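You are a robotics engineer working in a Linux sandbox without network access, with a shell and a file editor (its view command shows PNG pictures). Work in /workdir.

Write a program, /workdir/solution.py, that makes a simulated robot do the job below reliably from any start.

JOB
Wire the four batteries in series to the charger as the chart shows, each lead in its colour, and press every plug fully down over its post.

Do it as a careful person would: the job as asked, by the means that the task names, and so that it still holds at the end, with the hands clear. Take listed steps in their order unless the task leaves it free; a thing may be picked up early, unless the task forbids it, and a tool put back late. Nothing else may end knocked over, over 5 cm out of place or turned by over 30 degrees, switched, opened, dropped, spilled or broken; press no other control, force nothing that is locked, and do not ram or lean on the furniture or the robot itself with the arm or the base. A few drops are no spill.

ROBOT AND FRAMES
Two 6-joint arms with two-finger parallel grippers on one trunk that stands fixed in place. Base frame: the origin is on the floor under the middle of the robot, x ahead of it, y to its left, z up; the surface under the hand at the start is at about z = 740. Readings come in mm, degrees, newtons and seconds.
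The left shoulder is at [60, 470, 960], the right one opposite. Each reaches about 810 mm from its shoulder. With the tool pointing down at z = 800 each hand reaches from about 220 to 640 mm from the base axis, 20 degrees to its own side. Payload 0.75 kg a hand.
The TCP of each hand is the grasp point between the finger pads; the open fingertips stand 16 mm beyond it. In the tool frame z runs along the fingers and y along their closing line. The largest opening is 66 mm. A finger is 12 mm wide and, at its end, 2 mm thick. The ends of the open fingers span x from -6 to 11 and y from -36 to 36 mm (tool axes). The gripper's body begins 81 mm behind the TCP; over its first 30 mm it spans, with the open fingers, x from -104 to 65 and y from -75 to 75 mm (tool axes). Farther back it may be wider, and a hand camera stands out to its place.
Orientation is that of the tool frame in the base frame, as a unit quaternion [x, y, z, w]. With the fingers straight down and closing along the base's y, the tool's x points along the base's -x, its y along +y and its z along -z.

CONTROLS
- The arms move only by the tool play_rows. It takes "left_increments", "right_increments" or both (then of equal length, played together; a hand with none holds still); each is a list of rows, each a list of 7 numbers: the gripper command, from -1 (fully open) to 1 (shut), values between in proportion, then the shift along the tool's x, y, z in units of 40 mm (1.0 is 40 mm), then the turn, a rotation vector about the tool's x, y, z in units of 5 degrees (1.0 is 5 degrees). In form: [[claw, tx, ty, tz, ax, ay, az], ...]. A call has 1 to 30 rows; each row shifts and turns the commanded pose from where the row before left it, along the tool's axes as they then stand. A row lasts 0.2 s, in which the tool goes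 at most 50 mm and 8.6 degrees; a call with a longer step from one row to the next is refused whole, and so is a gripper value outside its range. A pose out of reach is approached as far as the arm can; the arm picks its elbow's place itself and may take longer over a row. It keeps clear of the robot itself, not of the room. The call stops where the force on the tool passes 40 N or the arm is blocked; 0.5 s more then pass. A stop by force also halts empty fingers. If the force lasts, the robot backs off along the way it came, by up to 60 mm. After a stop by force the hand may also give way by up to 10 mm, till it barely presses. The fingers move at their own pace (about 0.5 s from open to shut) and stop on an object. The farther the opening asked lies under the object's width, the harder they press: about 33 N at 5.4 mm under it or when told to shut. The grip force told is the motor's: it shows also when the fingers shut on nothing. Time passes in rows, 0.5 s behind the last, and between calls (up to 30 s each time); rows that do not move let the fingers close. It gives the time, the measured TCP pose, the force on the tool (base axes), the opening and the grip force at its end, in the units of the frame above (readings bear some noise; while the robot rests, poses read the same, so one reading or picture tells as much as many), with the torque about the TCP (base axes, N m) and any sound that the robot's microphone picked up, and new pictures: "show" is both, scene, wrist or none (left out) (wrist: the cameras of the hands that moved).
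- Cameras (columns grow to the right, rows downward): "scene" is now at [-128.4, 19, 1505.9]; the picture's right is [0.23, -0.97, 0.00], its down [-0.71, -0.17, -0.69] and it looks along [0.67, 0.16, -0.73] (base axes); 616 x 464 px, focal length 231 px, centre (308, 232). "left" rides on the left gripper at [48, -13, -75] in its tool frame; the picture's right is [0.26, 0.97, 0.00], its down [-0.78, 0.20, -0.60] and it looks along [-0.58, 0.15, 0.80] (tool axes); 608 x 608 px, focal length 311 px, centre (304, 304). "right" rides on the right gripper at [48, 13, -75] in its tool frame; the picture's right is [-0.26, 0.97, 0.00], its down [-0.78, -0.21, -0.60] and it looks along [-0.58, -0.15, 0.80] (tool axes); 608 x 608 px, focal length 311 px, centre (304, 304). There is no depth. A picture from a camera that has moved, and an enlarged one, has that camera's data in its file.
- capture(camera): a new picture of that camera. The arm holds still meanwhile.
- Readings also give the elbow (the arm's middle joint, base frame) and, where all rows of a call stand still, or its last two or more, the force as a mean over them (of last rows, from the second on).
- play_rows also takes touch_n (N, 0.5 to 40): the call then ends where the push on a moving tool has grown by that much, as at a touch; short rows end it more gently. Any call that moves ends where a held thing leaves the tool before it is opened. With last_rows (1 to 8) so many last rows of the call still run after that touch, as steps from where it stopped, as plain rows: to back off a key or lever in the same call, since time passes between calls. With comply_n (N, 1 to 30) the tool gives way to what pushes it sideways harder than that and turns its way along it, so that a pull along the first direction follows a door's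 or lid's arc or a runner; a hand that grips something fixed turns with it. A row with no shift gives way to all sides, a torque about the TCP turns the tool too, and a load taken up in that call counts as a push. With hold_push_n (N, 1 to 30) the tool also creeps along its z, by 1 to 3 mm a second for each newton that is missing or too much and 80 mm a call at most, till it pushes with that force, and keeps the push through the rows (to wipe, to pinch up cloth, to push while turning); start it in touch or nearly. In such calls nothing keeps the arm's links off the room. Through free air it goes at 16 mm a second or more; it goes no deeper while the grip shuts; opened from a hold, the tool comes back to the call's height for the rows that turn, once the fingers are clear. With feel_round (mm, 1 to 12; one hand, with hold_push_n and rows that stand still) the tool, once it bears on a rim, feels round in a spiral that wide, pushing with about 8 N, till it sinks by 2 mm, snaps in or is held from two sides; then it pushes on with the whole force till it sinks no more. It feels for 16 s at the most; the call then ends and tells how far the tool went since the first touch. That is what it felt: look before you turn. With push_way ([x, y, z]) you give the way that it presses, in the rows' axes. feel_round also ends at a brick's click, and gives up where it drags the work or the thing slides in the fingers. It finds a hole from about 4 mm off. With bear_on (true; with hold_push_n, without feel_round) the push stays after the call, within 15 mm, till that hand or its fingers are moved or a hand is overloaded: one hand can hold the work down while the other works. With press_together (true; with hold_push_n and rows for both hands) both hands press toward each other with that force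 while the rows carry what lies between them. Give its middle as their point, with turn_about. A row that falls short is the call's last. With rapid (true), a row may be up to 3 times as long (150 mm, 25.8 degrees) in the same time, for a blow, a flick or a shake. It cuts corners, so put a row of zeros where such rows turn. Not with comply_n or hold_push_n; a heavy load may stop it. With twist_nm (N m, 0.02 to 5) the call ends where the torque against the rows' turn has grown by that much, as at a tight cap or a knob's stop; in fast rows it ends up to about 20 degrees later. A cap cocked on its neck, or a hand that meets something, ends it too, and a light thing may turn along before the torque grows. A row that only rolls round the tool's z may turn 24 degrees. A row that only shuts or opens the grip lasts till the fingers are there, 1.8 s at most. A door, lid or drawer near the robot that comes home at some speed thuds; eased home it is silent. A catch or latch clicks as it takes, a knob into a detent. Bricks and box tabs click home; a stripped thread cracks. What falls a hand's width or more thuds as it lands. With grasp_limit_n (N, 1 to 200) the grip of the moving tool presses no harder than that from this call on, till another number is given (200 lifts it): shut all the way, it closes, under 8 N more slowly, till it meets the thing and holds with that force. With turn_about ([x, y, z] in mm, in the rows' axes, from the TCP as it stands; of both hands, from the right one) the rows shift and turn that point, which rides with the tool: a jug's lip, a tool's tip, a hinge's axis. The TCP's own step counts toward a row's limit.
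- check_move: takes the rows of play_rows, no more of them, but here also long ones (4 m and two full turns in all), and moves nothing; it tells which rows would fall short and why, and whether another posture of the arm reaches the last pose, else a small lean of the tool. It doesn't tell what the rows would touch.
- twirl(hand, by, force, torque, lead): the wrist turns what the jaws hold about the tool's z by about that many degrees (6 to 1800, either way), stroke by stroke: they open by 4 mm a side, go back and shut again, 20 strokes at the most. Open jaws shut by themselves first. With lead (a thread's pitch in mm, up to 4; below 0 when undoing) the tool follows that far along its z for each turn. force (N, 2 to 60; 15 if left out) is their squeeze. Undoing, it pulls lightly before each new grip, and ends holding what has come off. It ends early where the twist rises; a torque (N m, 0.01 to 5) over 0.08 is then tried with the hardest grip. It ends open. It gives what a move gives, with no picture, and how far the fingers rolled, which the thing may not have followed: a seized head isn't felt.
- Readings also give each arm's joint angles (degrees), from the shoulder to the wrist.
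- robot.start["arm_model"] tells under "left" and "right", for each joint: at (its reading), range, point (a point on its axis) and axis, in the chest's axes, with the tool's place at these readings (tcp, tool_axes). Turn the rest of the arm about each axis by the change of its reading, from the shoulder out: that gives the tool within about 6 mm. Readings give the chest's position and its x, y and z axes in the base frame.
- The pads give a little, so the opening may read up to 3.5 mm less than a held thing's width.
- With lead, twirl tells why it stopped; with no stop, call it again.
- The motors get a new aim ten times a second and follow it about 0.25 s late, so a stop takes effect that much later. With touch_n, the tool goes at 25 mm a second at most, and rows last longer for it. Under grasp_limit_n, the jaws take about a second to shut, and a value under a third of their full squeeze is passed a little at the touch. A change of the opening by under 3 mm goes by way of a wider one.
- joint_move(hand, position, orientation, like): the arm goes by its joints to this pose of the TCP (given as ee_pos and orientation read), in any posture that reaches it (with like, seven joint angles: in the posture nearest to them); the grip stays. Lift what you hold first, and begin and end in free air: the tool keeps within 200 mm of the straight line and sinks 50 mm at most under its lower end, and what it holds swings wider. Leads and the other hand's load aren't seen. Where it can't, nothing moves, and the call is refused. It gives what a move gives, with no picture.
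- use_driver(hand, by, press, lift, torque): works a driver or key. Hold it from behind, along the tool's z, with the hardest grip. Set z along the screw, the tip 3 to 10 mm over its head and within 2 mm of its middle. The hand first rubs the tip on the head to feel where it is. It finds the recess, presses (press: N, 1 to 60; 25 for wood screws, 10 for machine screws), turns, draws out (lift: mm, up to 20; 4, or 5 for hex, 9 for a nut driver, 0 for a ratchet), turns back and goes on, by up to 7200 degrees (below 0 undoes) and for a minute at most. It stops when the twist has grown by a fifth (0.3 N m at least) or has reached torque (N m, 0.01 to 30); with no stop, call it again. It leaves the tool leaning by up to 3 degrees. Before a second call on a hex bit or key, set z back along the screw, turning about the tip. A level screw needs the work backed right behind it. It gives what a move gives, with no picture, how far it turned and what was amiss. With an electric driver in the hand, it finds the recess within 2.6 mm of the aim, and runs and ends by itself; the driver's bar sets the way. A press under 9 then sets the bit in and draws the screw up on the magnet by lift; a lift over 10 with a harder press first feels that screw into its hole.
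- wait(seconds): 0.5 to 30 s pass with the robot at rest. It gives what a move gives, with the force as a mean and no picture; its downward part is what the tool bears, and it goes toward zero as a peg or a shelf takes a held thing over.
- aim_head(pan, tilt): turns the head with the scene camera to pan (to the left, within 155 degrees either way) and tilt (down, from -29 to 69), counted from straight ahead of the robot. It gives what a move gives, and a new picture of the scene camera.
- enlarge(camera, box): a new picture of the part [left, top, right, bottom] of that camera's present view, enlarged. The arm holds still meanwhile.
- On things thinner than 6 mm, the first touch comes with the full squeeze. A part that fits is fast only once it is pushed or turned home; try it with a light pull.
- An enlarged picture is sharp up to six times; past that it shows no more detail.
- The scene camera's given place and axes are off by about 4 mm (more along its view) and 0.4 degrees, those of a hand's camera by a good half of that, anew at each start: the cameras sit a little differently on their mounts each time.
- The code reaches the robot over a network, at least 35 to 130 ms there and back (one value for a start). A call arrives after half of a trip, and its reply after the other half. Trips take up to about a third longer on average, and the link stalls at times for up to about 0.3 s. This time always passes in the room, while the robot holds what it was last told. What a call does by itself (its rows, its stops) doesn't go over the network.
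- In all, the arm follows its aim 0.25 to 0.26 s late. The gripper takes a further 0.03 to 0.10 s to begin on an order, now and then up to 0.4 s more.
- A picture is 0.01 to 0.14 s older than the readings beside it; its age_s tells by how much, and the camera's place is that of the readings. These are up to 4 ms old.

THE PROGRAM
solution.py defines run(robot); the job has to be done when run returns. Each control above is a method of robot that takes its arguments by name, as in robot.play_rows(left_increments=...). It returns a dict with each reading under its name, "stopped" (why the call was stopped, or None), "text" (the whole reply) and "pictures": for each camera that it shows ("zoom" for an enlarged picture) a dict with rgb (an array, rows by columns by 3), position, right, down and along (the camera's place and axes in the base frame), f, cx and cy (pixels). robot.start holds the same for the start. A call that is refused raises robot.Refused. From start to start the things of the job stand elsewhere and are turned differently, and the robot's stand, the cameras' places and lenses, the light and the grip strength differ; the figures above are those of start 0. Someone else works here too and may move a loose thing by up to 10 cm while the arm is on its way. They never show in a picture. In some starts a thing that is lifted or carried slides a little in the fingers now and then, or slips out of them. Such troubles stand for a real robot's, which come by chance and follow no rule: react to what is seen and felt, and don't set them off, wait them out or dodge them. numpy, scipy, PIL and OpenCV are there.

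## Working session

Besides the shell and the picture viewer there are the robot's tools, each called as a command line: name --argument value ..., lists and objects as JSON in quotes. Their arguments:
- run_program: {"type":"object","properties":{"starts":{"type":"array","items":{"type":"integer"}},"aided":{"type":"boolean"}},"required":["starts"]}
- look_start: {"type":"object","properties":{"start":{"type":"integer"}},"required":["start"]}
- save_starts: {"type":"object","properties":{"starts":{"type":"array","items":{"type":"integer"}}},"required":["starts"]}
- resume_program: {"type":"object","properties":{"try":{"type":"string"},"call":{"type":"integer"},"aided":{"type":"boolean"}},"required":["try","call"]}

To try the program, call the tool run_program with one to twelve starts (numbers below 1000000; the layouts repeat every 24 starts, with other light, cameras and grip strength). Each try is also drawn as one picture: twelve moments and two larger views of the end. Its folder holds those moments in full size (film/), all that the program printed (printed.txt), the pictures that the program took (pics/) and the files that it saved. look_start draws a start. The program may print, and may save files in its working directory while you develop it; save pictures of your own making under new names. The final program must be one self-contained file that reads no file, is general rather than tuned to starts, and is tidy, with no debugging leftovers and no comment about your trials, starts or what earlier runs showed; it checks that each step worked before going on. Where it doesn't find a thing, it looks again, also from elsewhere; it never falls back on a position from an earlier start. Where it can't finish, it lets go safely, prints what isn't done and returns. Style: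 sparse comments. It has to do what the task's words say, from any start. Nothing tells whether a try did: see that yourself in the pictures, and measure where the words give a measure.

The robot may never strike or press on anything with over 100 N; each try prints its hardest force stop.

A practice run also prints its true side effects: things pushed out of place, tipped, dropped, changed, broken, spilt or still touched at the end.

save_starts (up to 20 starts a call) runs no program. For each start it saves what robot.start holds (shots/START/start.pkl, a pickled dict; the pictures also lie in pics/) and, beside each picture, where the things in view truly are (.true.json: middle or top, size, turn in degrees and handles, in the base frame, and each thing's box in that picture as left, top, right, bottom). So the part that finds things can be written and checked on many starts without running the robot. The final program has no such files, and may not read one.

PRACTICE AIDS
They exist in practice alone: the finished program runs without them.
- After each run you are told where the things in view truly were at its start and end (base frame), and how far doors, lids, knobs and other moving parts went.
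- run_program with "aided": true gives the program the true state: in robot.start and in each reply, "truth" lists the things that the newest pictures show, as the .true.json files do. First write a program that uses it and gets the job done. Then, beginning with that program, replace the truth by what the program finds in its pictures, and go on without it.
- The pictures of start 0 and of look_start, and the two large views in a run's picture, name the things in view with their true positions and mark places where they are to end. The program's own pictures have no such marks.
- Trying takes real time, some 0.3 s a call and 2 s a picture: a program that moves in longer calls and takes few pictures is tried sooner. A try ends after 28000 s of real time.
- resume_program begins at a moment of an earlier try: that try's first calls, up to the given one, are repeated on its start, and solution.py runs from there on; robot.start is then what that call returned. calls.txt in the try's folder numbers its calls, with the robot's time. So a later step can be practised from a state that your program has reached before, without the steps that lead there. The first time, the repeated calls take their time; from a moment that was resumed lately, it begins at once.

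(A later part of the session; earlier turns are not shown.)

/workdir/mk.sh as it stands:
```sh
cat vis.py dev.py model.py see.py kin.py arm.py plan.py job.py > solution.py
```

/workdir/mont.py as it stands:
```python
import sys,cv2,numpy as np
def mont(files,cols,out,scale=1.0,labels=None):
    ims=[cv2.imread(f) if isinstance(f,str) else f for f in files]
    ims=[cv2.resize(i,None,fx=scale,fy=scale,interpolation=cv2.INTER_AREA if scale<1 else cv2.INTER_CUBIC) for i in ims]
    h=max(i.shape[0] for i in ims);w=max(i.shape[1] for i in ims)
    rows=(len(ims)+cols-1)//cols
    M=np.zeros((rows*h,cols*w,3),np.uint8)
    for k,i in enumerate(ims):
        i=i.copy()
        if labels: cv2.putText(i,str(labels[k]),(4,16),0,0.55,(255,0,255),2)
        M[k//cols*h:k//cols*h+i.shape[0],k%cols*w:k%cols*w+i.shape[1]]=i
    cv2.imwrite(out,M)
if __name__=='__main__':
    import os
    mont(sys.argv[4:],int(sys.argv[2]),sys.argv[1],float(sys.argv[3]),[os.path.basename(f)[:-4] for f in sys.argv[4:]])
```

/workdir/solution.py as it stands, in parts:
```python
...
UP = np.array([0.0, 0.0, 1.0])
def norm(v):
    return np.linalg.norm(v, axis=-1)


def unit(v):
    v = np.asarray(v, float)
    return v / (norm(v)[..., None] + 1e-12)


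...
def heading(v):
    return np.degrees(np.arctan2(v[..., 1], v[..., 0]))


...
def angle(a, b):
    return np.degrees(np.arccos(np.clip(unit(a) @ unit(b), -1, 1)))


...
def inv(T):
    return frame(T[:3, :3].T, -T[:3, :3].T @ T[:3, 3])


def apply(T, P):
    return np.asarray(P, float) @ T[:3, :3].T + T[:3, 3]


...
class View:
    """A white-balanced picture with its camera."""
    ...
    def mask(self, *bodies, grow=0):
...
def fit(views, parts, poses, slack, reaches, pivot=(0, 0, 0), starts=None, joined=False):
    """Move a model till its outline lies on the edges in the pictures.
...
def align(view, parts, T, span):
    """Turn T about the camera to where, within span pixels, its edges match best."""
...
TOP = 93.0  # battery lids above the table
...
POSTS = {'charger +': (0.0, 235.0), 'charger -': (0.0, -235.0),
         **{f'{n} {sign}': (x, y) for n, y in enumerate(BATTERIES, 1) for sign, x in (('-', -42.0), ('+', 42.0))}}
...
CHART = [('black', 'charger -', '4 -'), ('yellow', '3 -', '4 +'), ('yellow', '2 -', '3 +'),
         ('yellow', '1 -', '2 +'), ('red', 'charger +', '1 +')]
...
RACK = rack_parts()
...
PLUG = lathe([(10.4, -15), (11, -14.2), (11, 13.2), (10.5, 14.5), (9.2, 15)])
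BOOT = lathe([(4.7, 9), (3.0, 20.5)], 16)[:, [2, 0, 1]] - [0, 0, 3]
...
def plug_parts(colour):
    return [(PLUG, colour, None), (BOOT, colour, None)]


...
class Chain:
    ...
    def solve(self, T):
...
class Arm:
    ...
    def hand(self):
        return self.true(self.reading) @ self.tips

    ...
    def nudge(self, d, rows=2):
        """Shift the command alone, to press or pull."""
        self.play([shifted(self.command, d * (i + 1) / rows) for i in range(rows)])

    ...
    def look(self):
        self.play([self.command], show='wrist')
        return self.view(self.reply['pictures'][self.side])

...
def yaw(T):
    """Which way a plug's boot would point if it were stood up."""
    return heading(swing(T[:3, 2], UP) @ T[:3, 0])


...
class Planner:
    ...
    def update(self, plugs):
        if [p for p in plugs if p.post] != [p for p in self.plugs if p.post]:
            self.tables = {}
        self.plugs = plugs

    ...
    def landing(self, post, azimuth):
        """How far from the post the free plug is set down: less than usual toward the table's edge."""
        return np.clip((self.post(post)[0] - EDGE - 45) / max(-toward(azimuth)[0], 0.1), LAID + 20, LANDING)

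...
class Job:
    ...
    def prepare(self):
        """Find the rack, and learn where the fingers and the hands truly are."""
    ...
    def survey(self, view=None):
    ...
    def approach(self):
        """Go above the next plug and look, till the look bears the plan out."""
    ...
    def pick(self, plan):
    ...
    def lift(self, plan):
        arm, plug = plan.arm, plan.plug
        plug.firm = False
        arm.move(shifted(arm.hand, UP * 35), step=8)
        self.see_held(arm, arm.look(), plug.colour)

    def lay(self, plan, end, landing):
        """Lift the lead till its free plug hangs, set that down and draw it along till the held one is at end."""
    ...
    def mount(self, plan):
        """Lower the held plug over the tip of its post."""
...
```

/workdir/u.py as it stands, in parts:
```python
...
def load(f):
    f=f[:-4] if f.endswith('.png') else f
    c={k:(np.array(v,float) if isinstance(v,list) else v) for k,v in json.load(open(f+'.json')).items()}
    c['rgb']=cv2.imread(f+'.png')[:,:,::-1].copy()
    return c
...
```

```bash
cd /workdir && cat job.py; cat sm.sh lg.sh pk.py; cat exp3.py
```

```text
# ---------------------------------------------------------------- the job

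def hovering(hand, height):
    return shifted(hand, height * unit(UP - hand[:3, 2]))


class Job:
    def __init__(self, robot):
        self.robot = robot
        self.arms = [Arm(robot, 'left'), Arm(robot, 'right')]
        self.home = {}  # post -> the plug on it
        self.plugs = []
        self.rack = self.bench = self.planner = None

    def undone(self):
        return [post for _, *posts in CHART for post in posts if not (post in self.home and self.home[post].firm)]

    # ------------------------------------------------------------ looking

    def overview(self):
        """The bench from the head, joined from three enlarged pictures."""
        head = self.head
        far, near = head.project(np.array([[660, 0, TABLE + 140], [250, 0, TABLE]]))
        top, bottom = int(far[1]), int(near[1])
        width = min(int(np.ceil((bottom - top) * head.w / head.h)), head.w // 3)
        lefts = (head.w - 3 * width) // 2 + width * np.arange(3)
        tiles = [self.robot.enlarge(camera='scene', box=[int(x), top, int(x + width), bottom])['pictures']['zoom']
                 for x in lefts]
        return View({**tiles[0], 'rgb': np.hstack([tile['rgb'] for tile in tiles])})

    def prepare(self):
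        """Find the rack, and learn where the fingers and the hands truly are."""
        self.head = View(self.robot.aim_head(pan=0, tilt=50)['pictures']['scene'])
        for arm in self.arms:
            arm.find_fingers(self.robot.start['pictures'][arm.side])
        firsts = [arm.view(self.robot.start['pictures'][arm.side]) for arm in self.arms]
        for arm in self.arms:
            arm.park()
        view = self.overview()
        seen = find_rack(view)
        self.rack = turned(heading(seen[:3, 0]), view.on_plane(view.project(seen[:3, 3]), TABLE))
        self.levelled = self.rack @ inv(seen) @ view.T
        for arm, first in zip(self.arms, firsts):
            arm.find_rack(first, self.rack, 45)
        self.planner = Planner(self.arms, self.rack)
        return view

    def survey(self, view=None):
        for arm in self.arms:
            arm.park()
        view = self.bench = view or self.overview()
        view.T = self.levelled
        for post, plug in list(self.home.items()):
            plug.mate = None
            proud = standing_proud(view, plug)
            if proud is None:
                del self.home[post]
        open_ends = [self.home[a] if a in self.home else self.home[b] for _, a, b in CHART
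                     if (a in self.home) != (b in self.home)]
        loose = []
        for colour in ('red', 'yellow', 'black'):
            missing = sum(post not in self.home for c, *posts in CHART if c == colour for post in posts)
            if missing:
                loose += loose_plugs(view, self.rack, colour, missing)
        pair_up(view, loose + open_ends)
        self.plugs = list(self.home.values()) + loose
        self.planner.update(self.plugs)
        log('survey', *('%s%s%.2f/%.0f%s' % (p.colour[0], p.at[:2].round().astype(int), p.share, angle(p.pose[:3, 2], UP), '' if p.mate else '?') for p in loose))
        for p in loose:
            if p.mate and p.mate.post: log('  FREE', p.mate.post, 'D %.0f az %.0f' % (norm((p.at - p.mate.at)[:2]), heading(p.at - p.mate.at)), desc(p.pose))

    def inspect(self, arm, plug):
        """Look at a plug from above it, and settle which way it lies."""
        view = arm.look()
        if plug.post:
            return self.bearings(arm, view, plug.post, 45)
        scale = view.scale(plug.at)
        expected = view.project(plug.at)
        allowed = cv2.circle(np.zeros_like(view.hidden), tuple(map(int, expected)), int(45 * scale), 1, -1)
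        spots = blobs(view, plug.colour, 11 * scale, allowed)
        if not spots:
            raise Retry(f'the {plug.colour} plug is no longer where it was')
        spot = min(spots, key=lambda uv: norm(uv - expected))
        centre = view.eye + view.ray(spot) * norm(plug.at - view.eye)
        plug.sights = plug.sights[:1] + plug.sights[1:][-1:] + [(view, centre)]
        poses, share = fit_plug(*zip(*plug.sights), plug.colour)
        log('  inspect %.2f' % share, desc(poses[-1]), 'off', poses[-1][:3, 3] - plug.at)
        if share < 0.35 or norm(poses[-1][:3, 3] - plug.at) > 28:
            raise Retry(f'the {plug.colour} plug is no longer where it was')
        plug.pose[:3, :3] = poses[-1][:3, :3]
        plug.pose[2, 3] = resting_height(plug.pose)
        arm.shift(plug.at - poses[-1][:3, 3])

    def bearings(self, arm, view, post, span):
        view.hidden |= view.mask(*(apply(p.pose, PLUG) for p in self.home.values()), grow=2)
        if not any(arm.find_rack(view, self.rack, s, (*POSTS[post], TOP)) for s in (span, 60)):
            raise Retry('the rack is not in sight')

    def see_held(self, arm, view, colour):
        """Follow the plug in the fingers, where it may have slid or turned."""
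        parts, last = plug_parts(colour), arm.hand @ arm.held
        (seen,), ((hits, n),) = fit([view], parts, [last], (2, 5), (12, 8, 5, 3, 2, 2), joined=True)
        if hits < 0.62 * n:
            starts = [align(view, parts, arm.hand @ turned(0, back=a) @ arm.held, 40) for a in (-30, -15, 0, 15, 30)]
            fits = [fit([view], parts, [last], (5, 15), (12, 8, 5, 3, 2, 2), starts=[T], joined=True) for T in starts]
            (seen,), ((hits, n),) = max(fits, key=lambda found: found[1][0] @ [1, -0.62])
        held = inv(arm.hand) @ seen
        log('  held', held[:3, 3], held[:3, 2] * 57.3, '%.0f/%.0f' % (hits, n))
        if hits >= 0.62 * n:
            arm.held = held
        view.hidden |= view.mask(*(apply(arm.hand @ arm.held, P) for P in (PLUG, BOOT)), grow=2)

    def sight(self, plan, span=0):
        """The held plug in the frame of its seat, as the hand's camera sees the two."""
        arm = plan.arm
        view = arm.look()
        self.see_held(arm, view, plan.plug.colour)
        self.bearings(arm, view, plan.post, span)
        D = inv(frame(p=plan.goal[:3, 3])) @ arm.hand @ arm.held
        log('  foot', apply(D, (0, 0, -15)) + [0, 0, 15], 'lean', D[:2, 2] * 57.3, 'F', arm.force)
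        return D

    # ------------------------------------------------------------ choosing

    def above(self, plug):
        """The loose leads that lie on this plug's lead."""
        return [p for p in self.plugs if p.mate and not p.post and not p.mate.post and p not in (plug, plug.mate)
                and lies_under(self.bench, plug, p)]

    def choose(self):
        planner = self.planner
        for plug in self.home.values():
            if not plug.firm:
                return planner.again(plug)
        colour, *posts = next(link for link in CHART if not all(post in self.home for post in link[1:]))
        for post, other in (posts, posts[::-1]):
            if post in self.home:
                mate = self.home[post].mate
                plan = planner.second(mate, other) if mate else cheapest([])
                if mate and plan.cost > 11:
                    stand = planner.stand(mate, other)
                    log('  second %.1f stand %.1f' % (plan.cost, stand.cost))
                    if stand.cost < min(plan.cost + 2, 20):
                        return stand
                return plan if plan.cost < 17 else planner.first(self.home[post], post, other)
        ends = [p for p in self.plugs if p.colour == colour and not p.post]
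        free = [p for p in ends if not (p.mate and self.above(p))]
        orders = [(a, b) for a, b in (posts, posts[::-1]) if POSTS[a][0] <= 0]
        plans = [planner.first(p, *order) for p in free for order in orders]
        for plan in plans:
            # Leads are used up from the right, as the posts are.
            plan.cost += (plan.plug.at[1] + (plan.plug.mate or plan.plug).at[1]) / 300 if colour == 'yellow' else 0
        plan = cheapest(plans)
        if plan.cost < 20:
            return plan
        if free:
            plans = [planner.aside(p, planner.post(posts[0]) * [0.72, 0.7, 1]) for p in free]
        else:
            plans = [planner.aside(p, (p.at + p.mate.at) / 2) for end in ends for p in self.above(end)]
        plan = cheapest(plans)
        if plan.cost == np.inf:
            raise Retry(f'no way to take a {colour} lead')
        return plan

    # ------------------------------------------------------------ handling

    def approach(self):
        """Go above the next plug and look, till the look bears the plan out."""
        plan = self.choose()
        for _ in range(5):
            arm, plug = plan.arm, plan.plug
            log('PLAN', arm.side, plug.colour, desc(plug.pose), '->', plan.post or plan.goal[:3, 3], 'boot %.0f' % yaw(plan.goal), 'cost %.1f' % plan.cost, 'grip az %.0f tilt %.0f' % (heading(-plan.grip[:3, 0]), np.degrees(np.arcsin(-plan.grip[2, 0]))), arm.joints(plug.pose @ plan.grip).round())
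            for other in self.arms:
                if other is not arm:
                    other.park()
            arm.claw = OPEN_CLAW
            arm.travel(hovering(plug.pose @ plan.grip, 70))
            self.inspect(arm, plug)
            plan = self.choose()
            if plan.arm is arm and plan.plug is plug and gap(arm.hand, plug.pose @ plan.grip)[1] < 22:
                return plan
        raise Retry(f'no good view of the {plug.colour} plug')

    def pick(self, plan):
        arm, plug = plan.arm, plan.plug
        parts = plug_parts(plug.colour)
        for height in (28, 0, 0, 0, 0):
            arm.move(hovering(plug.pose @ plan.grip, height), step=10)
            view = arm.look()
            if plug.post:
                self.bearings(arm, view, plug.post, 20)
            else:
                (seen,), ((hits, n),) = fit([view], parts, [plug.pose], (6, 3), (14, 10, 8, 5, 3, 2, 2),
                                            starts=[align(view, parts, plug.pose, 25)], joined=True)
                if hits < 0.35 * n:
                    raise Retry(f'lost sight of the {plug.colour} plug')
                arm.shift(plug.at - seen[:3, 3])
                plug.pose[:3, :3] = seen[:3, :3]
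            miss = (inv(plug.pose @ plan.grip) @ arm.hand)[:3, 3]
            log('  near', height, plug.post or '%.0f/%.0f' % (hits, n), desc(plug.pose), 'miss', miss)
            if not height and norm(miss * [1, 0.5, 1]) < 3:
                break
        arm.grip(1)
        log('  width', arm.width)
        if not 17 < arm.width < 25:
            raise Retry(f'the fingers missed the {plug.colour} plug')
        arm.held = inv(arm.hand) @ plug.pose
        arm.held[:3, :3] = swing(arm.held[:3, 2], arm.held[:3, 2] * [1, 0, 1]) @ arm.held[:3, :3]
        arm.held[1, 3] = 0
        arm.trail = [arm.hand]

    def lift(self, plan):
        arm, plug = plan.arm, plan.plug
        plug.firm = False
        arm.move(shifted(arm.hand, UP * 35), step=8)
        self.see_held(arm, arm.look(), plug.colour)

    def lay(self, plan, end, landing):
        """Lift the lead till its free plug hangs, set that down and draw it along till the held one is at end."""
        arm, plug = plan.arm, plan.plug
        start = arm.hand
        tail = plug.mate.at if plug.mate else plug.at + plug.pose[:3, 0] * 180
        back = unit((plug.at - tail) * [1, 1, 0])
        radius = min(norm(plug.at - tail), 205)
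        rise = [tail + radius * (back * np.cos(a) + UP * np.sin(a)) for a in np.radians((25, 42, 60, 77))]
        rise = [p for p in rise if p[2] > start[2, 3]] + [np.append((tail + 45 * back)[:2], TABLE + HANG)]
        lift = [arm.within_reach(frame(start[:3, :3], p)) for p in rise]

        def holding(p):
            return arm.within_reach(frame(plan.goal[:3, :3], p) @ inv(arm.held))

        over = (plan.goal[:3, 3] + toward(yaw(plan.goal)) * (landing - 50))[:2]
        arm.move(*lift, *arm.sweep(lift[-1], holding(np.append(over, TABLE + HANG))), step=25)
        if plan.post:
            self.sight(plan, 45)
        arm.move(*(holding(p) for p in np.linspace(np.append(over, TABLE + 220), end, 5)), step=14)

    def carry(self, plan):
        """Take a lead's second plug up and round the first, to above its post."""
        arm, anchor = plan.arm, plan.plug.mate.at
        start, end = arm.hand, shifted(plan.goal, UP * 70) @ inv(arm.held)
        out, to = start[:3, 3] - anchor, end[:3, 3] - anchor
        way = unit(out * [1, 1, 0])
        lift = [frame(start[:3, :3], anchor + way * min(s, out @ way) + UP * h) for s, h in ((160, -10), (125, 80))]
        lift = [arm.within_reach(T) for T in lift if T[2, 3] > start[2, 3]] or [start]
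        out = lift[-1][:3, 3] - anchor

        def track(t):
            flat = toward(heading(out) + t * wrap(heading(to) - heading(out)))
            return anchor + flat * ((1 - t) * norm(out[:2]) + t * norm(to[:2])) + UP * ((1 - t) * out[2] + t * to[2])

        arm.move(*lift, *arm.sweep(lift[-1], end, track), step=18)
        self.sight(plan, 45)

    def mount(self, plan):
        """Lower the held plug over the tip of its post."""
        arm = plan.arm

        def lower(height, aim, span=0):
            arm.move(shifted(plan.goal, (*aim, height)) @ inv(arm.held), step=6)
            return apply(self.sight(plan, span), (0, 0, -15)) - (*aim, -15)

        for aim in [(0, 0)] * 3 + [(2.5, 0), (-2.5, 0), (0, 2.5), (0, -2.5)]:
            lower(31, aim, 25)
            lower(24, aim)
            if norm(lower(18.5, aim)[:2]) < 2.5 and lower(7, aim)[2] < 11.5:
                return
        raise Retry(f'the {plan.plug.colour} plug does not go onto {plan.post}')

    def press(self, plan):
        """Push the held plug home, let go of it, and see that it is fully down."""
        arm, plug = plan.arm, plan.plug
        plug.pose, plug.post = turned(yaw(arm.hand @ arm.held), plan.goal[:3, 3]), plan.post
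        self.home[plan.post] = plug
        for limit in (24, 29, 32):
            level = arm.reading[2, 3] - (arm.hand @ arm.held)[2, 3] + plug.at[2]
            notes = []
            for _ in range(16):
                arm.nudge(-UP * np.clip((limit - arm.force[2]) / 2, 2, 6))
                notes.append('%.1f/%.0f' % (arm.reading[2, 3] - level, arm.force[2]) + ('*' if 'click' in arm.reply['text'] else ''))
                if arm.force[2] > limit or norm(arm.force) > 35:
                    break
            log('  press', *notes, arm.force)
            self.let_go(arm)
            view = arm.look()
            hidden = view.hidden.copy()
            self.bearings(arm, view, plan.post, 10)
            view.hidden = hidden
            proud = standing_proud(view, plug)
            if proud is None:
                raise Retry(f'the {plug.colour} plug did not stay on {plan.post}')
            plug.firm = proud < 1.8
            if plug.firm:
                return
            self.pick(plan)

    def let_go(self, arm):
        if arm.command[2, 3] < arm.reading[2, 3] - 4:
            arm.nudge(UP * (arm.reading[2, 3] - arm.command[2, 3] - 3))
        arm.held = None
        arm.grip(OPEN_CLAW)

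    def step(self):
        plan = self.approach()
        arm, plug = plan.arm, plan.plug
        loose = plug.post and not plug.firm
        self.pick(plan)
        if loose:
            self.press(plan)
        else:
            self.lift(plan)
            anchored = plug.mate and plug.mate.post
            if plan.post and anchored:
                self.carry(plan)
            elif plan.post:
                self.lay(plan, apply(plan.goal, (20, 0, 30)), self.planner.landing(plan.post, yaw(plan.goal)))
            elif anchored:
                arm.move(*arm.sweep(arm.hand, shifted(plan.goal, UP * 30) @ inv(arm.held)))
            else:
                self.lay(plan, plan.goal[:3, 3] + UP * 20, SPAN + 40)
            if plan.post:
                self.mount(plan)
                self.press(plan)
            else:
                arm.move(shifted(plan.goal, UP * 8) @ inv(arm.held), step=8)
                arm.move(plan.goal @ inv(arm.held), step=4)
        self.let_go(arm)
        arm.move(hovering(arm.hand, 40), step=10)

    def recover(self):
        """Put back what is held by the way it came, and raise the hands."""
        for arm in self.arms:
            trail, arm.held = arm.trail if arm.held is not None and arm.width > 12 else [], None
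            if trail:
                arm.move(shifted(arm.hand, UP * 25), *(T for T in trail[::-1] if T[2, 3] > TABLE + SEAT + 25), *trail[1::-1])
            if gap(arm.hand, arm.rest)[0] > 50:
                self.let_go(arm)
                arm.move(arm.within_reach(hovering(arm.hand, 40)), step=10)


def run(robot):
    job = Job(robot)
    job.survey(job.prepare())
    troubles = 0
    for _ in range(STEPS):
        if not job.undone() or troubles > 3:
            break
        try:
            job.step()
        except Retry as trouble:
            print('Starting the step anew:', trouble)
            log('RETRY', trouble)
            troubles += 1
            job.recover()
        job.survey()
    print('Not done:', job.undone())
# sm.sh glob : one line per event
for d in runs/$1; do echo "== $d"; grep -E 'PLAN|RETRY|FREE|second|TRAILS|margin|press' $d/log.txt | sed 's/  */ /g;s/\[ /[/g;s/ \]/]/g;s/\.\([] ]\)/\1/g' | cut -c1-${2:-170}; done
# lg.sh [run glob] : compact log of the last (or given) run
d=$(ls -d runs/${1:-*} | tail -1); grep -v 'CAL\|   rack' $d/log.txt | sed 's/  */ /g;s/\[ /[/g;s/ \]/]/g'
# pk.py run cols scale ids... : montage of chosen pictures (wrist ones turned upright)
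import sys,glob
from mont import *
d=glob.glob('runs/'+sys.argv[1])[-1];fs=[glob.glob(d+'/pics/%03d_*.png'%int(i))[0] for i in sys.argv[4:]]
ims=[cv2.imread(f) for f in fs]
mont([cv2.rotate(i,cv2.ROTATE_180)[170:560,90:520] if i.shape[0]==608 else i for i in ims],int(sys.argv[2]),'viz/a.png',float(sys.argv[3]),sys.argv[4:])

def jac(chain, q):
    T = chain.forward(q); J = []
    for d in np.eye(6) * 0.01:
        S = chain.forward(q + d)
        J.append(np.append((S[:3, 3] - T[:3, 3]) / 1000, Rot.from_matrix(S[:3, :3] @ T[:3, :3].T).as_rotvec()) / np.radians(0.01))
    return np.array(J).T

def run(robot):
    rng = np.random.default_rng(0)
    for side in ('right', 'left'):
        arm = Arm(robot, side); q0 = arm.chain.solve(arm.reading); q0[0] *= 0.5; rows = []
        for i in range(14):
            q = q0 + rng.uniform(-4, 4, 6)
            arm.play([arm.chain.forward(q)] * 3)
            r = arm.chain.solve(arm.reading)
            tau = jac(arm.chain, r).T @ np.append(arm.reply[side + '_mean force'], arm.reply[side + '_wrist_torque'])
            rows.append([*(q - r), *tau]); log('K', side, np.round(rows[-1], 2).tolist())
        rows = np.array(rows)
        for j in range(6):
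            k, b = np.polyfit(rows[:, j], rows[:, 6 + j], 1)
            print(side, j, 'Nm/deg %.3f bias %.2f' % (-k, b), 'rms %.2f' % np.std(rows[:, 6 + j] - k * rows[:, j]), 'dq %.2f..%.2f' % (rows[:, j].min(), rows[:, j].max()))
```

View /workdir/start0/pics/000_scene.png

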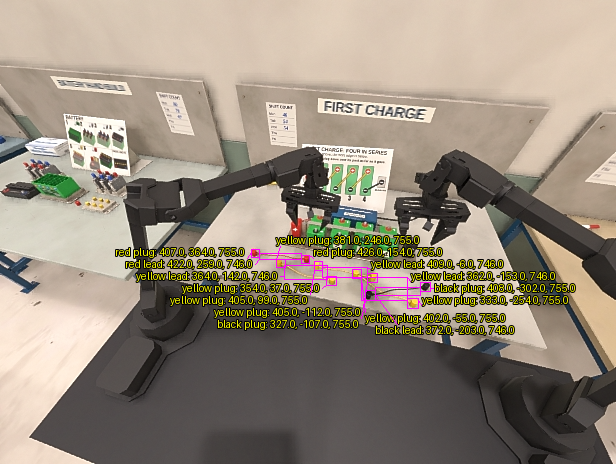

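```bash
cd /workdir && sh lg.sh '021_start26' | head -120; sed -n 140,160p runs/021_start26/calls.txt | cut -c1-200
```

```text
 1 tips left [1.7 -0.9 -0.] [[251.2 388.]]
 1 tips right [1.5 -0.9 -1.1] [[262.2 405.]]
 4 survey r[443 376]0.80/3 r[432 157]0.78/3 y[330 256]0.81/1 y[306 37]0.80/1 y[435 -56]0.79/2 y[387 158]0.78/2 y[370 -179]0.78/1 y[372 40]0.78/1 b[378 -245]0.78/2 b[505 -423]0.77/5
 13 PLAN right black p[377.9 -244.6 755.4] tilt 2 boot -56/2 -> 4 - boot -100 cost 0.3 grip az 180 tilt 30 [22. 44. 99. 32. 50. -131.]
 13 inspect 0.78 p[378.1 -239.3 751.7] tilt 2 boot -53/1 off [0.2 5.3 -3.7]
 13 near 28 79/97 p[377.9 -244.6 755.3] tilt 1 boot -53/1 miss [-7.5 -2.2 -27.]
 13 near 0 75/112 p[377.9 -244.6 755.3] tilt 1 boot -51/1 miss [-0.9 2. 0.1]
 13 width 21.1
 14 held [3.5 0. 7.7] [-24.1 0.3 -52.] 55/75
 14 held [3.7 0.2 7.5] [-22.7 0.2 -52.6] 54/76
 14 foot [-32.2 -188. 158.3] lean [0.3 -1.9] F [10.9 0.8 1.2]
 14 held [3.7 0.2 7.6] [-22.9 -0.1 -52.5] 60/76
 14 foot [3.2 0.5 29.8] lean [0.2 0.4] F [-9.8 -5.9 -0.2]
 14 held [3.7 0.1 7.5] [-23.8 -0.2 -52.1] 52/75
 14 foot [0.7 0.7 21.1] lean [-0.2 1.3] F [12.4 7.3 -3.2]
 15 held [3.6 0.2 7.6] [-23.9 0.3 -52.1] 54/74
 15 foot [-1.5 2.8 19.9] lean [-0.5 0.] F [10.7 6.6 -2.7]
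 15 held [3.6 0.1 7.6] [-23.8 -0.4 -52.1] 59/76
 15 foot [-0.9 -0.7 27.4] lean [1. -0.2] F [1.1 1.2 -5.2]
 15 held [3.6 0.2 7.6] [-23.9 0.4 -52.1] 54/74
 15 foot [-1.1 -0.1 22.7] lean [-1. 0.5] F [12. 7.1 -2.1]
 15 held [3.6 0.3 7.6] [-23.9 1.1 -52.1] 53/73
 16 foot [-0.9 2.1 19.5] lean [-0.7 0.2] F [-9.8 -5.1 -0.4]
 16 held [3.6 0.1 7.8] [-22.3 1.7 -52.7] 44/75
 16 foot [0.2 1.2 9.3] lean [-0.2 -0.1] F [1.3 0.8 4.7]
 16 press 5.9/8 5.0/14 0.8/16 -5.0/10 -7.2/13 -8.9/19 -8.9/21 -9.0/24 [-3.6 -3.3 24.3]
 16 proud 4 - 0.0 [-3.2 -8.3 5.7] [56.5 125.] core 1.00
 17 proud 4 - 1.4 [0.9 0.2 0.7] [23.4 41.] core 0.99
 19 survey r[443 376]0.80/3 r[432 157]0.77/3 y[330 256]0.81/1 y[306 37]0.80/1 y[372 40]0.79/1 y[435 -56]0.79/2 y[370 -179]0.79/1 y[387 158]0.78/2 b[488 -329]0.77/78
 19 FREE 4 - D 185 az -97 p[488.3 -328.8 753.8] tilt 78 boot 60/77
 19 PLAN right black p[488.3 -328.8 753.8] tilt 78 boot 60/77 -> charger - boot -140 cost 3.4 grip az -170 tilt 40 [2. 51. 92. 50. 49. 48.]
 19 inspect 0.77 p[490.5 -330.3 752.4] tilt 77 boot 34/67 off [2.2 -1.5 -1.4]
 19 near 28 76/89 p[488.3 -328.8 754.1] tilt 76 boot 37/68 miss [10.3 2.5 -25.7]
 19 near 0 93/114 p[488.3 -328.8 754.1] tilt 77 boot 35/67 miss [2. 0.9 1.3]
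 19 width 21.2
 19 held [0.2 -0.2 7.3] [-37.3 -1.6 -43.4] 58/74
 19 held [0.3 -0.2 7.4] [-36.8 -2. -43.9] 53/76
 19 foot [5.1 -5.7 69.3] lean [-0.6 -0.1] F [10. 3. -1.8]
 20 held [0.4 -0.2 7.2] [-37.2 -2. -43.5] 50/75
 20 foot [-0.6 -1.4 32.] lean [-0.2 0.3] F [1.4 0.6 3.8]
 20 held [0.4 -0.3 7.3] [-36.5 -1.8 -44.1] 54/76
 20 foot [-0.9 0.3 24.1] lean [-0.3 -0.4] F [-1.8 -0.3 3.9]
 20 held [0.4 -0.3 7.4] [-36.2 -1.7 -44.4] 51/74
 20 foot [0.6 -0.4 18.3] lean [-0.6 -0.4] F [-4.8 -2.3 2.2]
 20 held [0.4 -0.3 7.5] [-35.5 -1.5 -44.9] 42/74
 21 foot [0.9 0.6 9.6] lean [-0.2 -0.4] F [-5.2 -1.5 3.4]
 21 press 5.6/7 4.5/12 1.4/14 -1.8/14 -5.4/15 -7.0/17 -7.1/22 -7.2/23 -7.4/26 [-15.8 -8.6 26.1]
 21 proud charger - 3.5 [1.2 1.3 2.9] [78.8 122.] core 1.00
 21 near 28 charger - p[552.3 -237.2 850.] tilt 0 boot -150/0 miss [-11.2 2.2 -26.]
 22 near 0 charger - p[552.3 -237.2 850.] tilt 0 boot -150/0 miss [2.6 0.9 1.5]
 22 near 0 charger - p[552.3 -237.2 850.] tilt 0 boot -150/0 miss [-3.3 -0.3 -1.5]
 22 near 0 charger - p[552.3 -237.2 850.] tilt 0 boot -150/0 miss [0. 2.2 1.]
 22 width 20.8
 22 press -2.0/10 -3.5/15 -6.2/17 -7.9/23 -8.0/27 -8.1/30 [-20. -10.5 29.7]
 23 proud charger - -1.4 [2.3 2.3 -2.2] [62.6 114.] core 1.00
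 23 proud 4 - 1.5 [0.9 -0.2 0.7] [24.8 41.] core 0.99
 23 proud charger - -1.3 [-0.4 0.2 -1.] [17.9 38.] core 1.00
 26 survey r[443 376]0.81/3 r[432 157]0.78/3 y[330 256]0.81/1 y[306 37]0.80/1 y[370 -179]0.79/1 y[435 -56]0.79/2 y[387 158]0.79/2 y[372 40]0.78/1
 33 PLAN right yellow p[370. -179.5 755.3] tilt 1 boot 86/-0 -> 3 - boot -140 cost 2.6 grip az 180 tilt 30 [52. 59. 68. -23. 78. 154.]
 33 inspect 0.81 p[370. -181.9 751.4] tilt 1 boot 87/1 off [0. -2.5 -3.9]
 35 near 28 78/93 p[370. -179.5 755.1] tilt 1 boot 90/1 miss [-5. 0.1 -27.8]
 35 near 0 84/110 p[370. -179.5 755.1] tilt 1 boot 93/-1 miss [-0. 0.5 -0.9]
 35 width 21.1
 35 held [1.9 0.1 8.6] [-24.6 0.4 -51.8] 57/71
 35 held [2.6 0.3 8.1] [-18.5 0.5 -54.2] 53/72
 36 foot [-140.2 -121.1 159.6] lean [-6.2 -4.6] F [5.7 6.5 1.6]
 36 held [2.7 0.2 7.8] [-18.5 0.2 -54.2] 55/72
 36 foot [2.6 -1.9 31.6] lean [0.5 -0.3] F [-10.9 -10.5 -0.6]
 36 held [2.9 0.2 7.4] [-18.3 0.2 -54.3] 60/72
 36 foot [0. -1.2 22.3] lean [0. 0.2] F [2. 1.4 2.5]
 36 held [3.1 0.3 7.1] [-17.2 0.4 -54.7] 55/73
 37 foot [0.1 -1.2 15.2] lean [-0.9 -0.5] F [2. 1.4 3.8]
 37 held [3.1 0.2 7.3] [-19. -0.3 -54.] 52/73
 37 foot [-0.4 -0.2 9.9] lean [1.9 1.2] F [-8.3 -8.2 5.3]
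 37 press 8.9/9 7.2/13 6.5/16 5.5/16 4.4/18 0.8/16 -0.5/15 -4.6/16 -5.1/19 -8.0/19 -8.1/22 -8.1/23 -8.1/22 -8.2/28 [-1.8 -1.4 27.9]
 38 proud 3 - 4.0 [4. 4.3 -0.6] [27. 107.] core 0.92
 38 near 28 3 - p[509.9 -49.8 850.] tilt 0 boot -142/0 miss [-3.9 0.6 -22.2]
 38 near 0 3 - p[509.9 -49.8 850.] tilt 0 boot -142/0 miss [-0.7 -2. 1.4]
 38 width 21.3
 38 press -0.1/9 -1.8/12 -4.0/12 -8.3/11 -9.1/16 -9.4/24 -9.4/26 -9.7/28 -9.7/30 [-17. -15.5 30.5]
 39 proud 3 - 4.5 [5.8 4.5 1.1] [25.9 109.] core 0.56
 39 near 28 3 - p[509.9 -49.8 850.] tilt 0 boot -142/0 miss [-2.4 -0.4 -23.]
 40 near 0 3 - p[509.9 -49.8 850.] tilt 0 boot -142/0 miss [0.7 0.2 1.]
 40 width 20.9
 40 press -0.8/8 -2.0/10 -4.4/13 -6.6/16 -6.7/22 -6.8/27 -6.9/31 [-17. -14.8 30.6]
 40 RETRY the yellow plug did not stay on 3 -
 40 proud 4 - 1.5 [0.9 -0.2 0.7] [24.7 41.] core 0.99
 40 proud charger - -1.3 [-0.4 0.2 -1.] [17.9 38.] core 1.00
 40 proud 3 - -0.3 [0.1 2.9 -0.2] [5.3 38.] core 0.73
 43 survey r[443 376]0.80/3 r[432 157]0.77/3 y[330 256]0.81/2 y[306 37]0.80/1 y[435 -56]0.79/2 y[387 158]0.78/2 y[419 -160]0.70/92
 43 FREE 3 - D 143 az -129 p[419.3 -160.4 751.5] tilt 92 boot 12/64
 43 PLAN right yellow p[509.9 -49.8 850.] tilt 0 boot -142/0 -> 3 - boot -142 cost 0.0 grip az 180 tilt 30 [45. 52. 61. -9. 38. 9.]
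 44 near 28 3 - p[509.9 -49.8 850.] tilt 0 boot -142/0 miss [-10.2 0. -27.1]
 44 near 0 3 - p[509.9 -49.8 850.] tilt 0 boot -142/0 miss [-0.8 0.8 -0.7]
 44 width 21.0
 44 press -0.8/6 -2.2/12 -3.7/14 -5.5/15 -8.9/14 -10.7/15 -10.9/21 -11.0/23 -11.0/24 [-12.1 -11.8 24.5]
 45 RETRY the yellow plug did not stay on 3 -
 45 proud 4 - 1.5 [0.9 -0.2 0.7] [24.8 41.] core 0.99
 45 proud charger - -1.3 [-0.4 0.3 -1.] [17.9 38.] core 1.00
 45 proud 3 - -1.7 [-0.7 1.8 -1.] [5.4 38.] core 0.72
 48 survey r[443 376]0.80/2 r[432 157]0.78/3 y[330 256]0.81/1 y[306 37]0.79/1 y[435 -56]0.79/2 y[387 158]0.78/2 y[420 -160]0.70/92
 48 FREE 3 - D 142 az -129 p[420.3 -160.3 751.6] tilt 92 boot 7/63
 48 PLAN right yellow p[509.9 -49.8 850.] tilt 0 boot -142/0 -> 3 - boot -142 cost 0.0 grip az 180 tilt 30 [45. 52. 61. -9. 38. 9.]
 49 near 28 3 - p[509.9 -49.8 850.] tilt 0 boot -142/0 miss [-5.9 1.2 -26.2]
 49 near 0 3 - p[509.9 -49.8 850.] tilt 0 boot -142/0 miss [-5.4 2. -2.6]
 49 near 0 3 - p[509.9 -49.8 850.] tilt 0 boot -142/0 miss [-0.3 1.8 0.3]
 49 width 20.8
 50 press -0.5/7 -1.7/14 -3.0/15 -5.1/16 -7.3/17 -7.4/21 -7.5/24 -7.5/24 [-11.6 -10.5 24.1]
 50 proud 3 - 7.0 [4. 3.3 4.6] [36.4 116.] core 0.56
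 50 near 28 3 - p[509.9 -49.8 850.] tilt 0 boot -142/0 miss [-4.3 -1. -25.6]
 51 near 0 3 - p[509.9 -49.8 850.] tilt 0 boot -142/0 miss [-2.5 1.9 -0.2]
 51 width 20.7
 51 press -0.4/9 -1.2/13 -2.7/15 -4.9/15 -11.4/12 -11.5/19 -11.6/26 -11.7/30 [-14. -13.6 30.1]
 51 RETRY the yellow plug did not stay on 3 -
 51 proud 4 - 1.5 [0.9 -0.2 0.7] [24.9 41.] core 0.99
 51 proud charger - -1.3 [-0.4 0.2 -1.] [17.9 38.] core 1.00
 51 proud 3 - -1.4 [-0.5 2.5 -0.8] [5.3 38.] core 0.71
 54 survey r[443 376]0.81/3 r[432 157]0.77/3 y[330 256]0.81/2 y[306 37]0.80/1 y[435 -56]0.79/2 y[387 158]0.78/2 y[423 -161]0.65/90
 54 FREE 3 - D 141 az -128 p[422.7 -160.5 751.1] tilt 90 boot 7/63
 54 PLAN right yellow p[509.9 -49.8 850.] tilt 0 boot -142/0 -> 3 - boot -142 cost 0.0 grip az 180 tilt 30 [45. 52. 61. -9. 38. 9.]
140 230.1 s play_rows
141 231.1 s play_rows
142 232.0 s play_rows
143 233.0 s play_rows
144 234.6 s play_rows
145 235.3 s play_rows
146 237.5 s play_rows
147 238.2 s play_rows
148 240.0 s play_rows
149 240.8 s play_rows
150 242.7 s play_rows
151 243.7 s play_rows
152 244.7 s play_rows
153 245.6 s play_rows
154 246.6 s play_rows
155 247.5 s play_rows
156 248.7 s play_rows
157 249.7 s play_rows
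158 250.6 s play_rows
159 251.6 s play_rows
160 252.5 s play_rows
```

```bash
cd /workdir && ls runs/021_start26/pics | tr '\n' ' ' | cut -c1-1500; grep -n 'show\|wrist' runs/021_start26/calls.txt | head -3; cat mont.py; ls runs/021_start26
```

```text
000_left.json 000_left.png 000_right.json 000_right.png 000_scene.json 000_scene.png 001_scene.json 001_scene.png 005_zoom.json 005_zoom.png 006_zoom.json 006_zoom.png 007_zoom.json 007_zoom.png 011_right.json 011_right.png 014_right.json 014_right.png 016_right.json 016_right.png 020_right.json 020_right.png 023_right.json 023_right.png 027_right.json 027_right.png 029_right.json 029_right.png 032_right.json 032_right.png 034_right.json 034_right.png 036_right.json 036_right.png 039_right.json 039_right.png 041_right.json 041_right.png 054_right.json 054_right.png 059_zoom.json 059_zoom.png 060_zoom.json 060_zoom.png 061_zoom.json 061_zoom.png 064_right.json 064_right.png 066_right.json 066_right.png 068_right.json 068_right.png 072_right.json 072_right.png 076_right.json 076_right.png 078_right.json 078_right.png 081_right.json 081_right.png 083_right.json 083_right.png 085_right.json 085_right.png 099_right.json 099_right.png 102_right.json 102_right.png 104_right.json 104_right.png 106_right.json 106_right.png 108_right.json 108_right.png 120_right.json 120_right.png 125_zoom.json 125_zoom.png 126_zoom.json 126_zoom.png 127_zoom.json 127_zoom.png 131_right.json 131_right.png 133_right.json 133_right.png 135_right.json 135_right.png 139_right.json 139_right.png 143_right.json 143_right.png 146_right.json 146_right.png 148_right.json 148_right.png 151_right.json 151_right.png 153_right.json 153_right.png 171_right.json 171_right.png 173_right.json 173_right.png 176_right.js
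import sys,cv2,numpy as np
def mont(files,cols,out,scale=1.0,labels=None):
    ims=[cv2.imread(f) if isinstance(f,str) else f for f in files]
    ims=[cv2.resize(i,None,fx=scale,fy=scale,interpolation=cv2.INTER_AREA if scale<1 else cv2.INTER_CUBIC) for i in ims]
    h=max(i.shape[0] for i in ims);w=max(i.shape[1] for i in ims)
    rows=(len(ims)+cols-1)//cols
    M=np.zeros((rows*h,cols*w,3),np.uint8)
    for k,i in enumerate(ims):
        i=i.copy()
        if labels: cv2.putText(i,str(labels[k]),(4,16),0,0.55,(255,0,255),2)
        M[k//cols*h:k//cols*h+i.shape[0],k%cols*w:k%cols*w+i.shape[1]]=i
    cv2.imwrite(out,M)
if __name__=='__main__':
    import os
    mont(sys.argv[4:],int(sys.argv[2]),sys.argv[1],float(sys.argv[3]),[os.path.basename(f)[:-4] for f in sys.argv[4:]])
calls.txt
film
film.png
log.txt
pics
printed.txt
solution.py
```

```bash
cd /workdir && python3 pk.py 021_start26 3 1.0 41 54 85 99 153 171
```

```text
(no output)
```

View /workdir/viz/a.png

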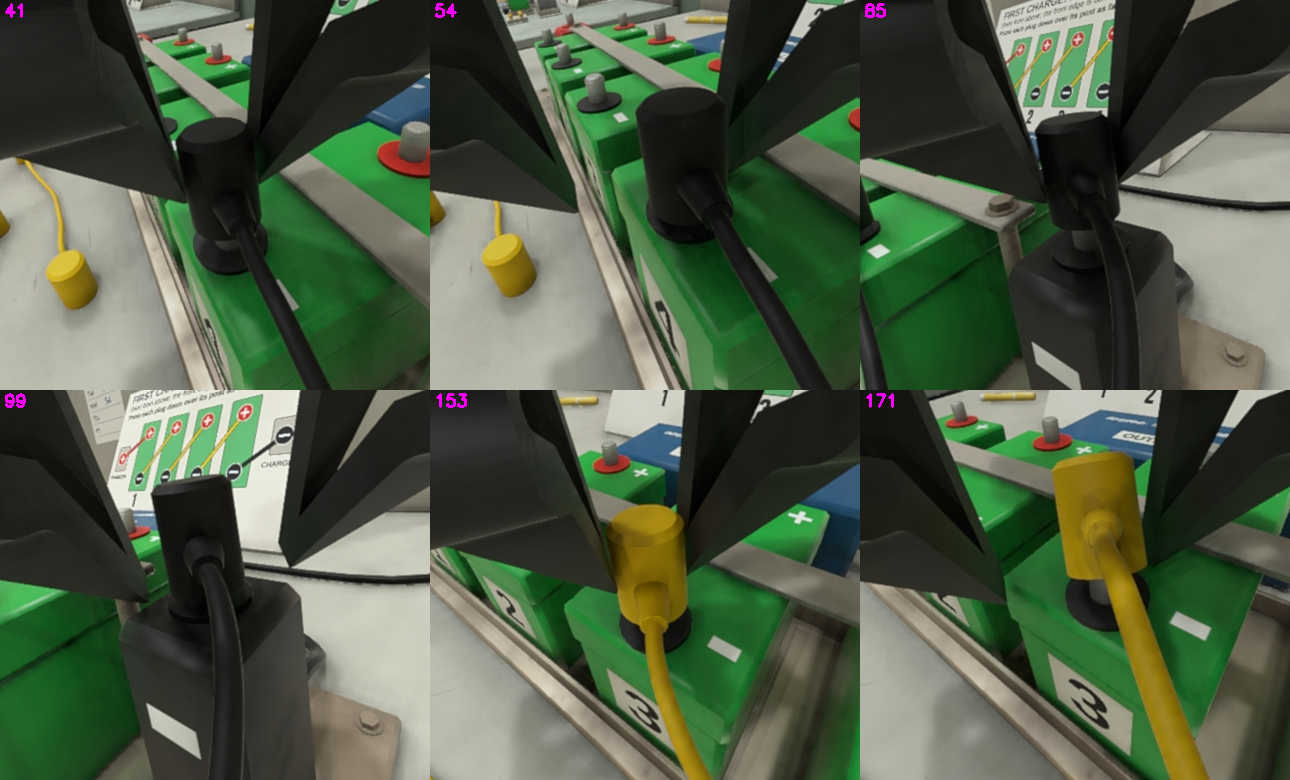

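```bash
cd /workdir && cat runs/022*/log.txt | cut -c1-140; cat runs/022*/printed.txt | head -20; python3 - <<'E'
import pickle
s=pickle.load(open('shots/0/start.pkl','rb'))
m=s['arm_model']['right']
for k,v in m.items(): print(k,v)
E
```

```text
    1 K right [0.15, 0.42, -0.92, -0.32, 0.31, 0.06, -0.18, 0.81, 2.1, 0.03, 1.0, 0.01]
    1 K right [0.15, 0.53, 0.08, -0.29, -0.05, -0.21, 0.05, -0.92, -0.87, -0.02, -0.17, 0.04]
    1 K right [-0.02, -0.5, 0.03, -0.48, 0.28, -0.03, 0.05, -0.23, -2.66, 0.02, -1.94, -0.04]
    1 K right [0.18, 0.45, -1.04, -0.59, 0.15, 0.03, -0.1, 0.6, 2.52, 0.09, 1.79, -0.01]
    1 K right [-0.02, 0.12, -0.19, -0.02, 0.23, -0.12, -0.15, -0.58, -1.48, -0.15, -0.76, -0.01]
    1 K right [0.2, 0.1, -0.69, -0.41, -0.14, -0.12, -0.07, 0.91, 1.78, 0.01, 1.0, -0.01]
    1 K right [-0.04, 0.24, 0.6, -0.49, -0.09, 0.21, 0.07, -1.0, -0.86, 0.11, -0.18, -0.03]
    1 K right [0.5, -0.84, -0.5, -0.4, -0.36, 0.06, -0.07, 1.6, 0.96, -0.13, -0.0, 0.06]
    1 K right [0.07, 0.46, 0.15, -0.59, -0.06, -0.32, 0.0, -0.89, -0.9, 0.08, -0.22, 0.03]
    1 K right [0.17, -0.65, -0.47, -0.23, -0.51, -0.0, -0.06, 1.52, 0.81, -0.13, -0.08, 0.03]
    1 K right [0.61, -0.27, -0.61, -0.71, 0.0, 0.41, -0.07, 1.4, 1.56, 0.02, 0.32, -0.01]
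    1 K right [-0.07, 0.51, -0.02, -0.59, 0.34, -0.04, 0.01, -1.2, -1.19, 0.0, -0.38, -0.01]
    1 K right [0.07, 0.5, 0.02, -0.28, 0.17, 0.09, -0.15, -1.03, -0.95, -0.17, -0.05, 0.03]
    1 K right [0.09, -0.64, 0.21, -0.42, -0.1, -0.3, -0.28, -0.21, -2.84, -0.18, -1.95, 0.04]
    1 K left [-0.14, 0.34, -0.42, 0.55, 0.06, 0.04, 0.33, 0.73, 2.96, 0.01, 1.87, 0.01]
    1 K left [-0.23, 0.47, -0.4, 0.48, 0.02, -0.12, 0.07, 0.91, 3.07, 0.01, 1.97, -0.03]
    1 K left [0.02, 0.4, 0.34, 0.45, -0.38, -0.02, -0.12, -1.23, -1.36, 0.06, -0.21, 0.02]
    1 K left [-0.17, 0.03, -0.71, 0.3, -0.3, -0.02, 0.08, 1.16, 2.19, 0.12, 1.34, 0.02]
    1 K left [-0.13, -1.08, 0.29, 0.2, 0.26, -0.31, 0.18, -0.03, -3.29, 0.05, -2.88, -0.01]
    1 K left [-0.3, -0.94, 0.05, 0.52, 0.39, -0.43, 0.15, -0.05, -3.29, 0.06, -2.74, -0.01]
    1 K left [-0.33, -1.15, 0.26, 0.85, -0.25, -0.51, 0.16, -0.29, -3.38, -0.04, -2.4, -0.04]
    1 K left [-0.23, -1.04, -0.28, 0.32, -0.08, 0.08, 0.09, 1.93, 1.21, 0.13, -0.23, 0.0]
    1 K left [-0.44, 0.34, 0.4, 0.72, 0.33, -0.15, 0.01, -1.09, -0.83, -0.07, -0.27, -0.0]
    1 K left [-0.18, -1.12, 0.5, 0.79, -0.06, -0.22, -0.07, -0.23, -2.95, -0.13, -2.33, 0.04]
    1 K left [-0.26, 0.42, -0.48, 0.73, -0.04, -0.22, 0.05, 0.71, 3.01, -0.09, 2.26, 0.0]
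    1 K left [-0.39, -0.87, -0.03, 0.43, -0.25, -0.31, -0.1, -0.04, -2.59, 0.03, -2.1, 0.06]
    1 K left [-0.42, -0.96, 0.2, 0.36, 0.22, -0.52, 0.24, -0.37, -3.45, 0.08, -2.83, 0.02]
    1 K left [-0.28, 0.23, -0.04, 0.72, -0.28, -0.17, -0.25, 0.94, 3.13, -0.07, 2.05, 0.03]
right 0 Nm/deg 0.066 bias -0.06 rms 0.09 dq -0.07..0.61
right 1 Nm/deg 1.240 bias 0.09 rms 0.81 dq -0.84..0.53
right 2 Nm/deg 3.141 bias -0.90 rms 0.87 dq -1.04..0.60
right 3 Nm/deg 0.351 bias -0.18 rms 0.07 dq -0.71..-0.02
right 4 Nm/deg 0.156 bias -0.12 rms 0.98 dq -0.51..0.34
right 5 Nm/deg 0.063 bias 0.01 rms 0.03 dq -0.32..0.41
left 0 Nm/deg 0.064 bias 0.04 rms 0.15 dq -0.44..0.02
left 1 Nm/deg -0.073 bias 0.24 rms 0.85 dq -1.15..0.47
left 2 Nm/deg 5.862 bias -0.53 rms 1.68 dq -0.71..0.50
left 3 Nm/deg 0.343 bias 0.19 rms 0.04 dq 0.20..0.85
left 4 Nm/deg 2.788 bias -0.53 rms 1.86 dq -0.38..0.39
left 5 Nm/deg -0.026 bias 0.01 rms 0.02 dq -0.52..0.08
at [50.67, 9.75, 0.0, 73.92, 0.08, 97.01, 50.38]
range [[-175.0, 175.0], [-104.0, 70.0], [0.0, 0.0], [2.0, 178.0], [-175.0, 175.0], [-105.0, 126.0], [-175.0, 175.0]]
point [[60.0, -470.0, -48.1], [60.0, -470.0, 0.0], [60.0, -470.0, 0.0], [129.4, -385.3, 285.6], [255.4, -231.5, 307.6], [318.4, -154.6, 318.6], [317.4, -155.5, 213.9]]
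axis [[0.0, 0.0, 1.0], [-0.7736, 0.6337, 0.0], [0.0, 0.0, 0.0], [-0.7736, 0.6337, 0.0], [0.6299, 0.7688, 0.1101], [-0.7737, 0.6336, 0.0015], [-0.0088, -0.0084, -0.9999]]
slides [False, False, False, False, False, False, False]
tcp [316.7, -156.3, 118.9]
tool_axes [[-1.0, -0.0045, 0.008], [-0.0046, 1.0, -0.0084], [-0.008, -0.0084, -0.9999]]
```

```bash
cd /workdir && cat > dev.py <<'E'

DEBUG = 1
STEPS = 18
import time, pickle, io, gzip
np.set_printoptions(precision=1, suppress=True, linewidth=220)
LOG = open('log.txt', 'w')
CALLS = [0]
def log(*a):
    print('%4d' % CALLS[0], *a, file=LOG, flush=True)
def desc(T): return 'p%s tilt %.0f boot %.0f/%.0f' % (T[:3, 3], angle(T[:3, 2], UP), heading(T[:3, 0]), 90 - angle(T[:3, 0], UP))
class Counting:
    def __init__(self, robot): self.r = robot; self.start = robot.start; self.Refused = robot.Refused
    def __getattr__(self, name):
        def call(**k):
            out = getattr(self.r, name)(**k); CALLS[0] += 1
            return out
        return call
_view_init = View.__init__
def _init(self, pic): _view_init(self, pic); self._pic = pic
def _get(self): return {k: v for k, v in self.__dict__.items() if k not in ('rgb', 'map')}
def _set(self, s): _view_init(self, s['_pic']); self.__dict__.update(s)
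View.__init__, View.__getstate__, View.__setstate__ = _init, _get, _set
def checkpoint(tag, *state):
    class P(pickle.Pickler):
        def persistent_id(self, o):
            if isinstance(o, Counting): return 'robot'
            if isinstance(o, type) and globals().get(o.__name__) is o and o.__module__ == View.__module__: return o.__name__
            if o is state[0].planner.tables: return 'tables'
    with open('ck_%04d_%s.pkl' % (CALLS[0], tag), 'wb') as f: P(f).dump((CALLS[0], state))
def restore(path, robot):
    class U(pickle.Unpickler):
        def persistent_load(self, name): return robot if name == 'robot' else {} if name == 'tables' else globals()[name]
    CALLS[0], state = U(open(path, 'rb')).load()
    return state
E
cat > expA.py <<'E'

def run(robot):
    robot = Counting(robot)
    CHART.insert(0, CHART.pop(1))
    job = Job(robot)
    job.survey(job.prepare())
    plan = job.approach()
    job.pick(plan); job.lift(plan)
    job.lay(plan, apply(plan.goal, (20, 0, 30)), job.planner.landing(plan.post, yaw(plan.goal)))
    checkpoint('mount', job, plan)
    job.mount(plan)
    checkpoint('press', job, plan)
    press_test(job, plan)

def state(job, plan, note=''):
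    arm = plan.arm
    view = arm.look()
    parts, last = plug_parts(plan.plug.colour), arm.hand @ arm.held
    (seen,), ((hits, n),) = fit([view], parts, [last], (4, 10), (12, 8, 5, 3, 2, 2), joined=True)
    held = inv(arm.hand) @ seen
    if hits > 0.5 * n: arm.held = held
    view.hidden |= view.mask(*(apply(arm.hand @ arm.held, P) for P in (PLUG, BOOT)), grow=2)
    pivot = (*POSTS[plan.post], TOP)
    (rk,), score = fit([view], RACK, [job.rack], (10, 2.5), (14, 10, 8, 5, 3, 2, 2), pivot, [align(view, RACK, job.rack, 40)])
    C = job.rack @ inv(rk)
    H = C @ arm.hand
    D = H @ arm.held
    out = unit(arm.hand[:3, 2] * [1, 1, 0]); B = np.array([out, np.cross(UP, out), UP])
    g = plan.goal[:3, 3]
    q = arm.chain.solve(arm.reading)
    log(note, 'read', B @ (apply(arm.hand, (0, 0, 7)) - g), 'true', B @ (apply(H, (0, 0, 7)) - g), 'tilt %.1f/%.1f' % (angle(arm.hand[:3, 2], -UP), angle(H[:3, 2], -UP)),
        'plug', B @ (D[:3, 3] - g), 'lean', (B @ D[:3, 2])[:2] * 57.3, '%.0f/%.0f' % (hits, n), 'held', held[[0, 2], 3], 'F', B @ arm.force, 'dq', arm.chain.solve(arm.command) - q, 'w %.1f' % arm.width, 'click' if 'click' in arm.reply['text'] else '')

def press_test(job, plan):
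    arm = plan.arm
    log('q', arm.chain.solve(arm.reading))
    state(job, plan)
    for i in range(12):
        arm.nudge(-UP * 3)
        state(job, plan)
        if norm(arm.force) > 30: break
E
sh mk.sh && cat expA.py >> solution.py
```

```text
(no output)
```

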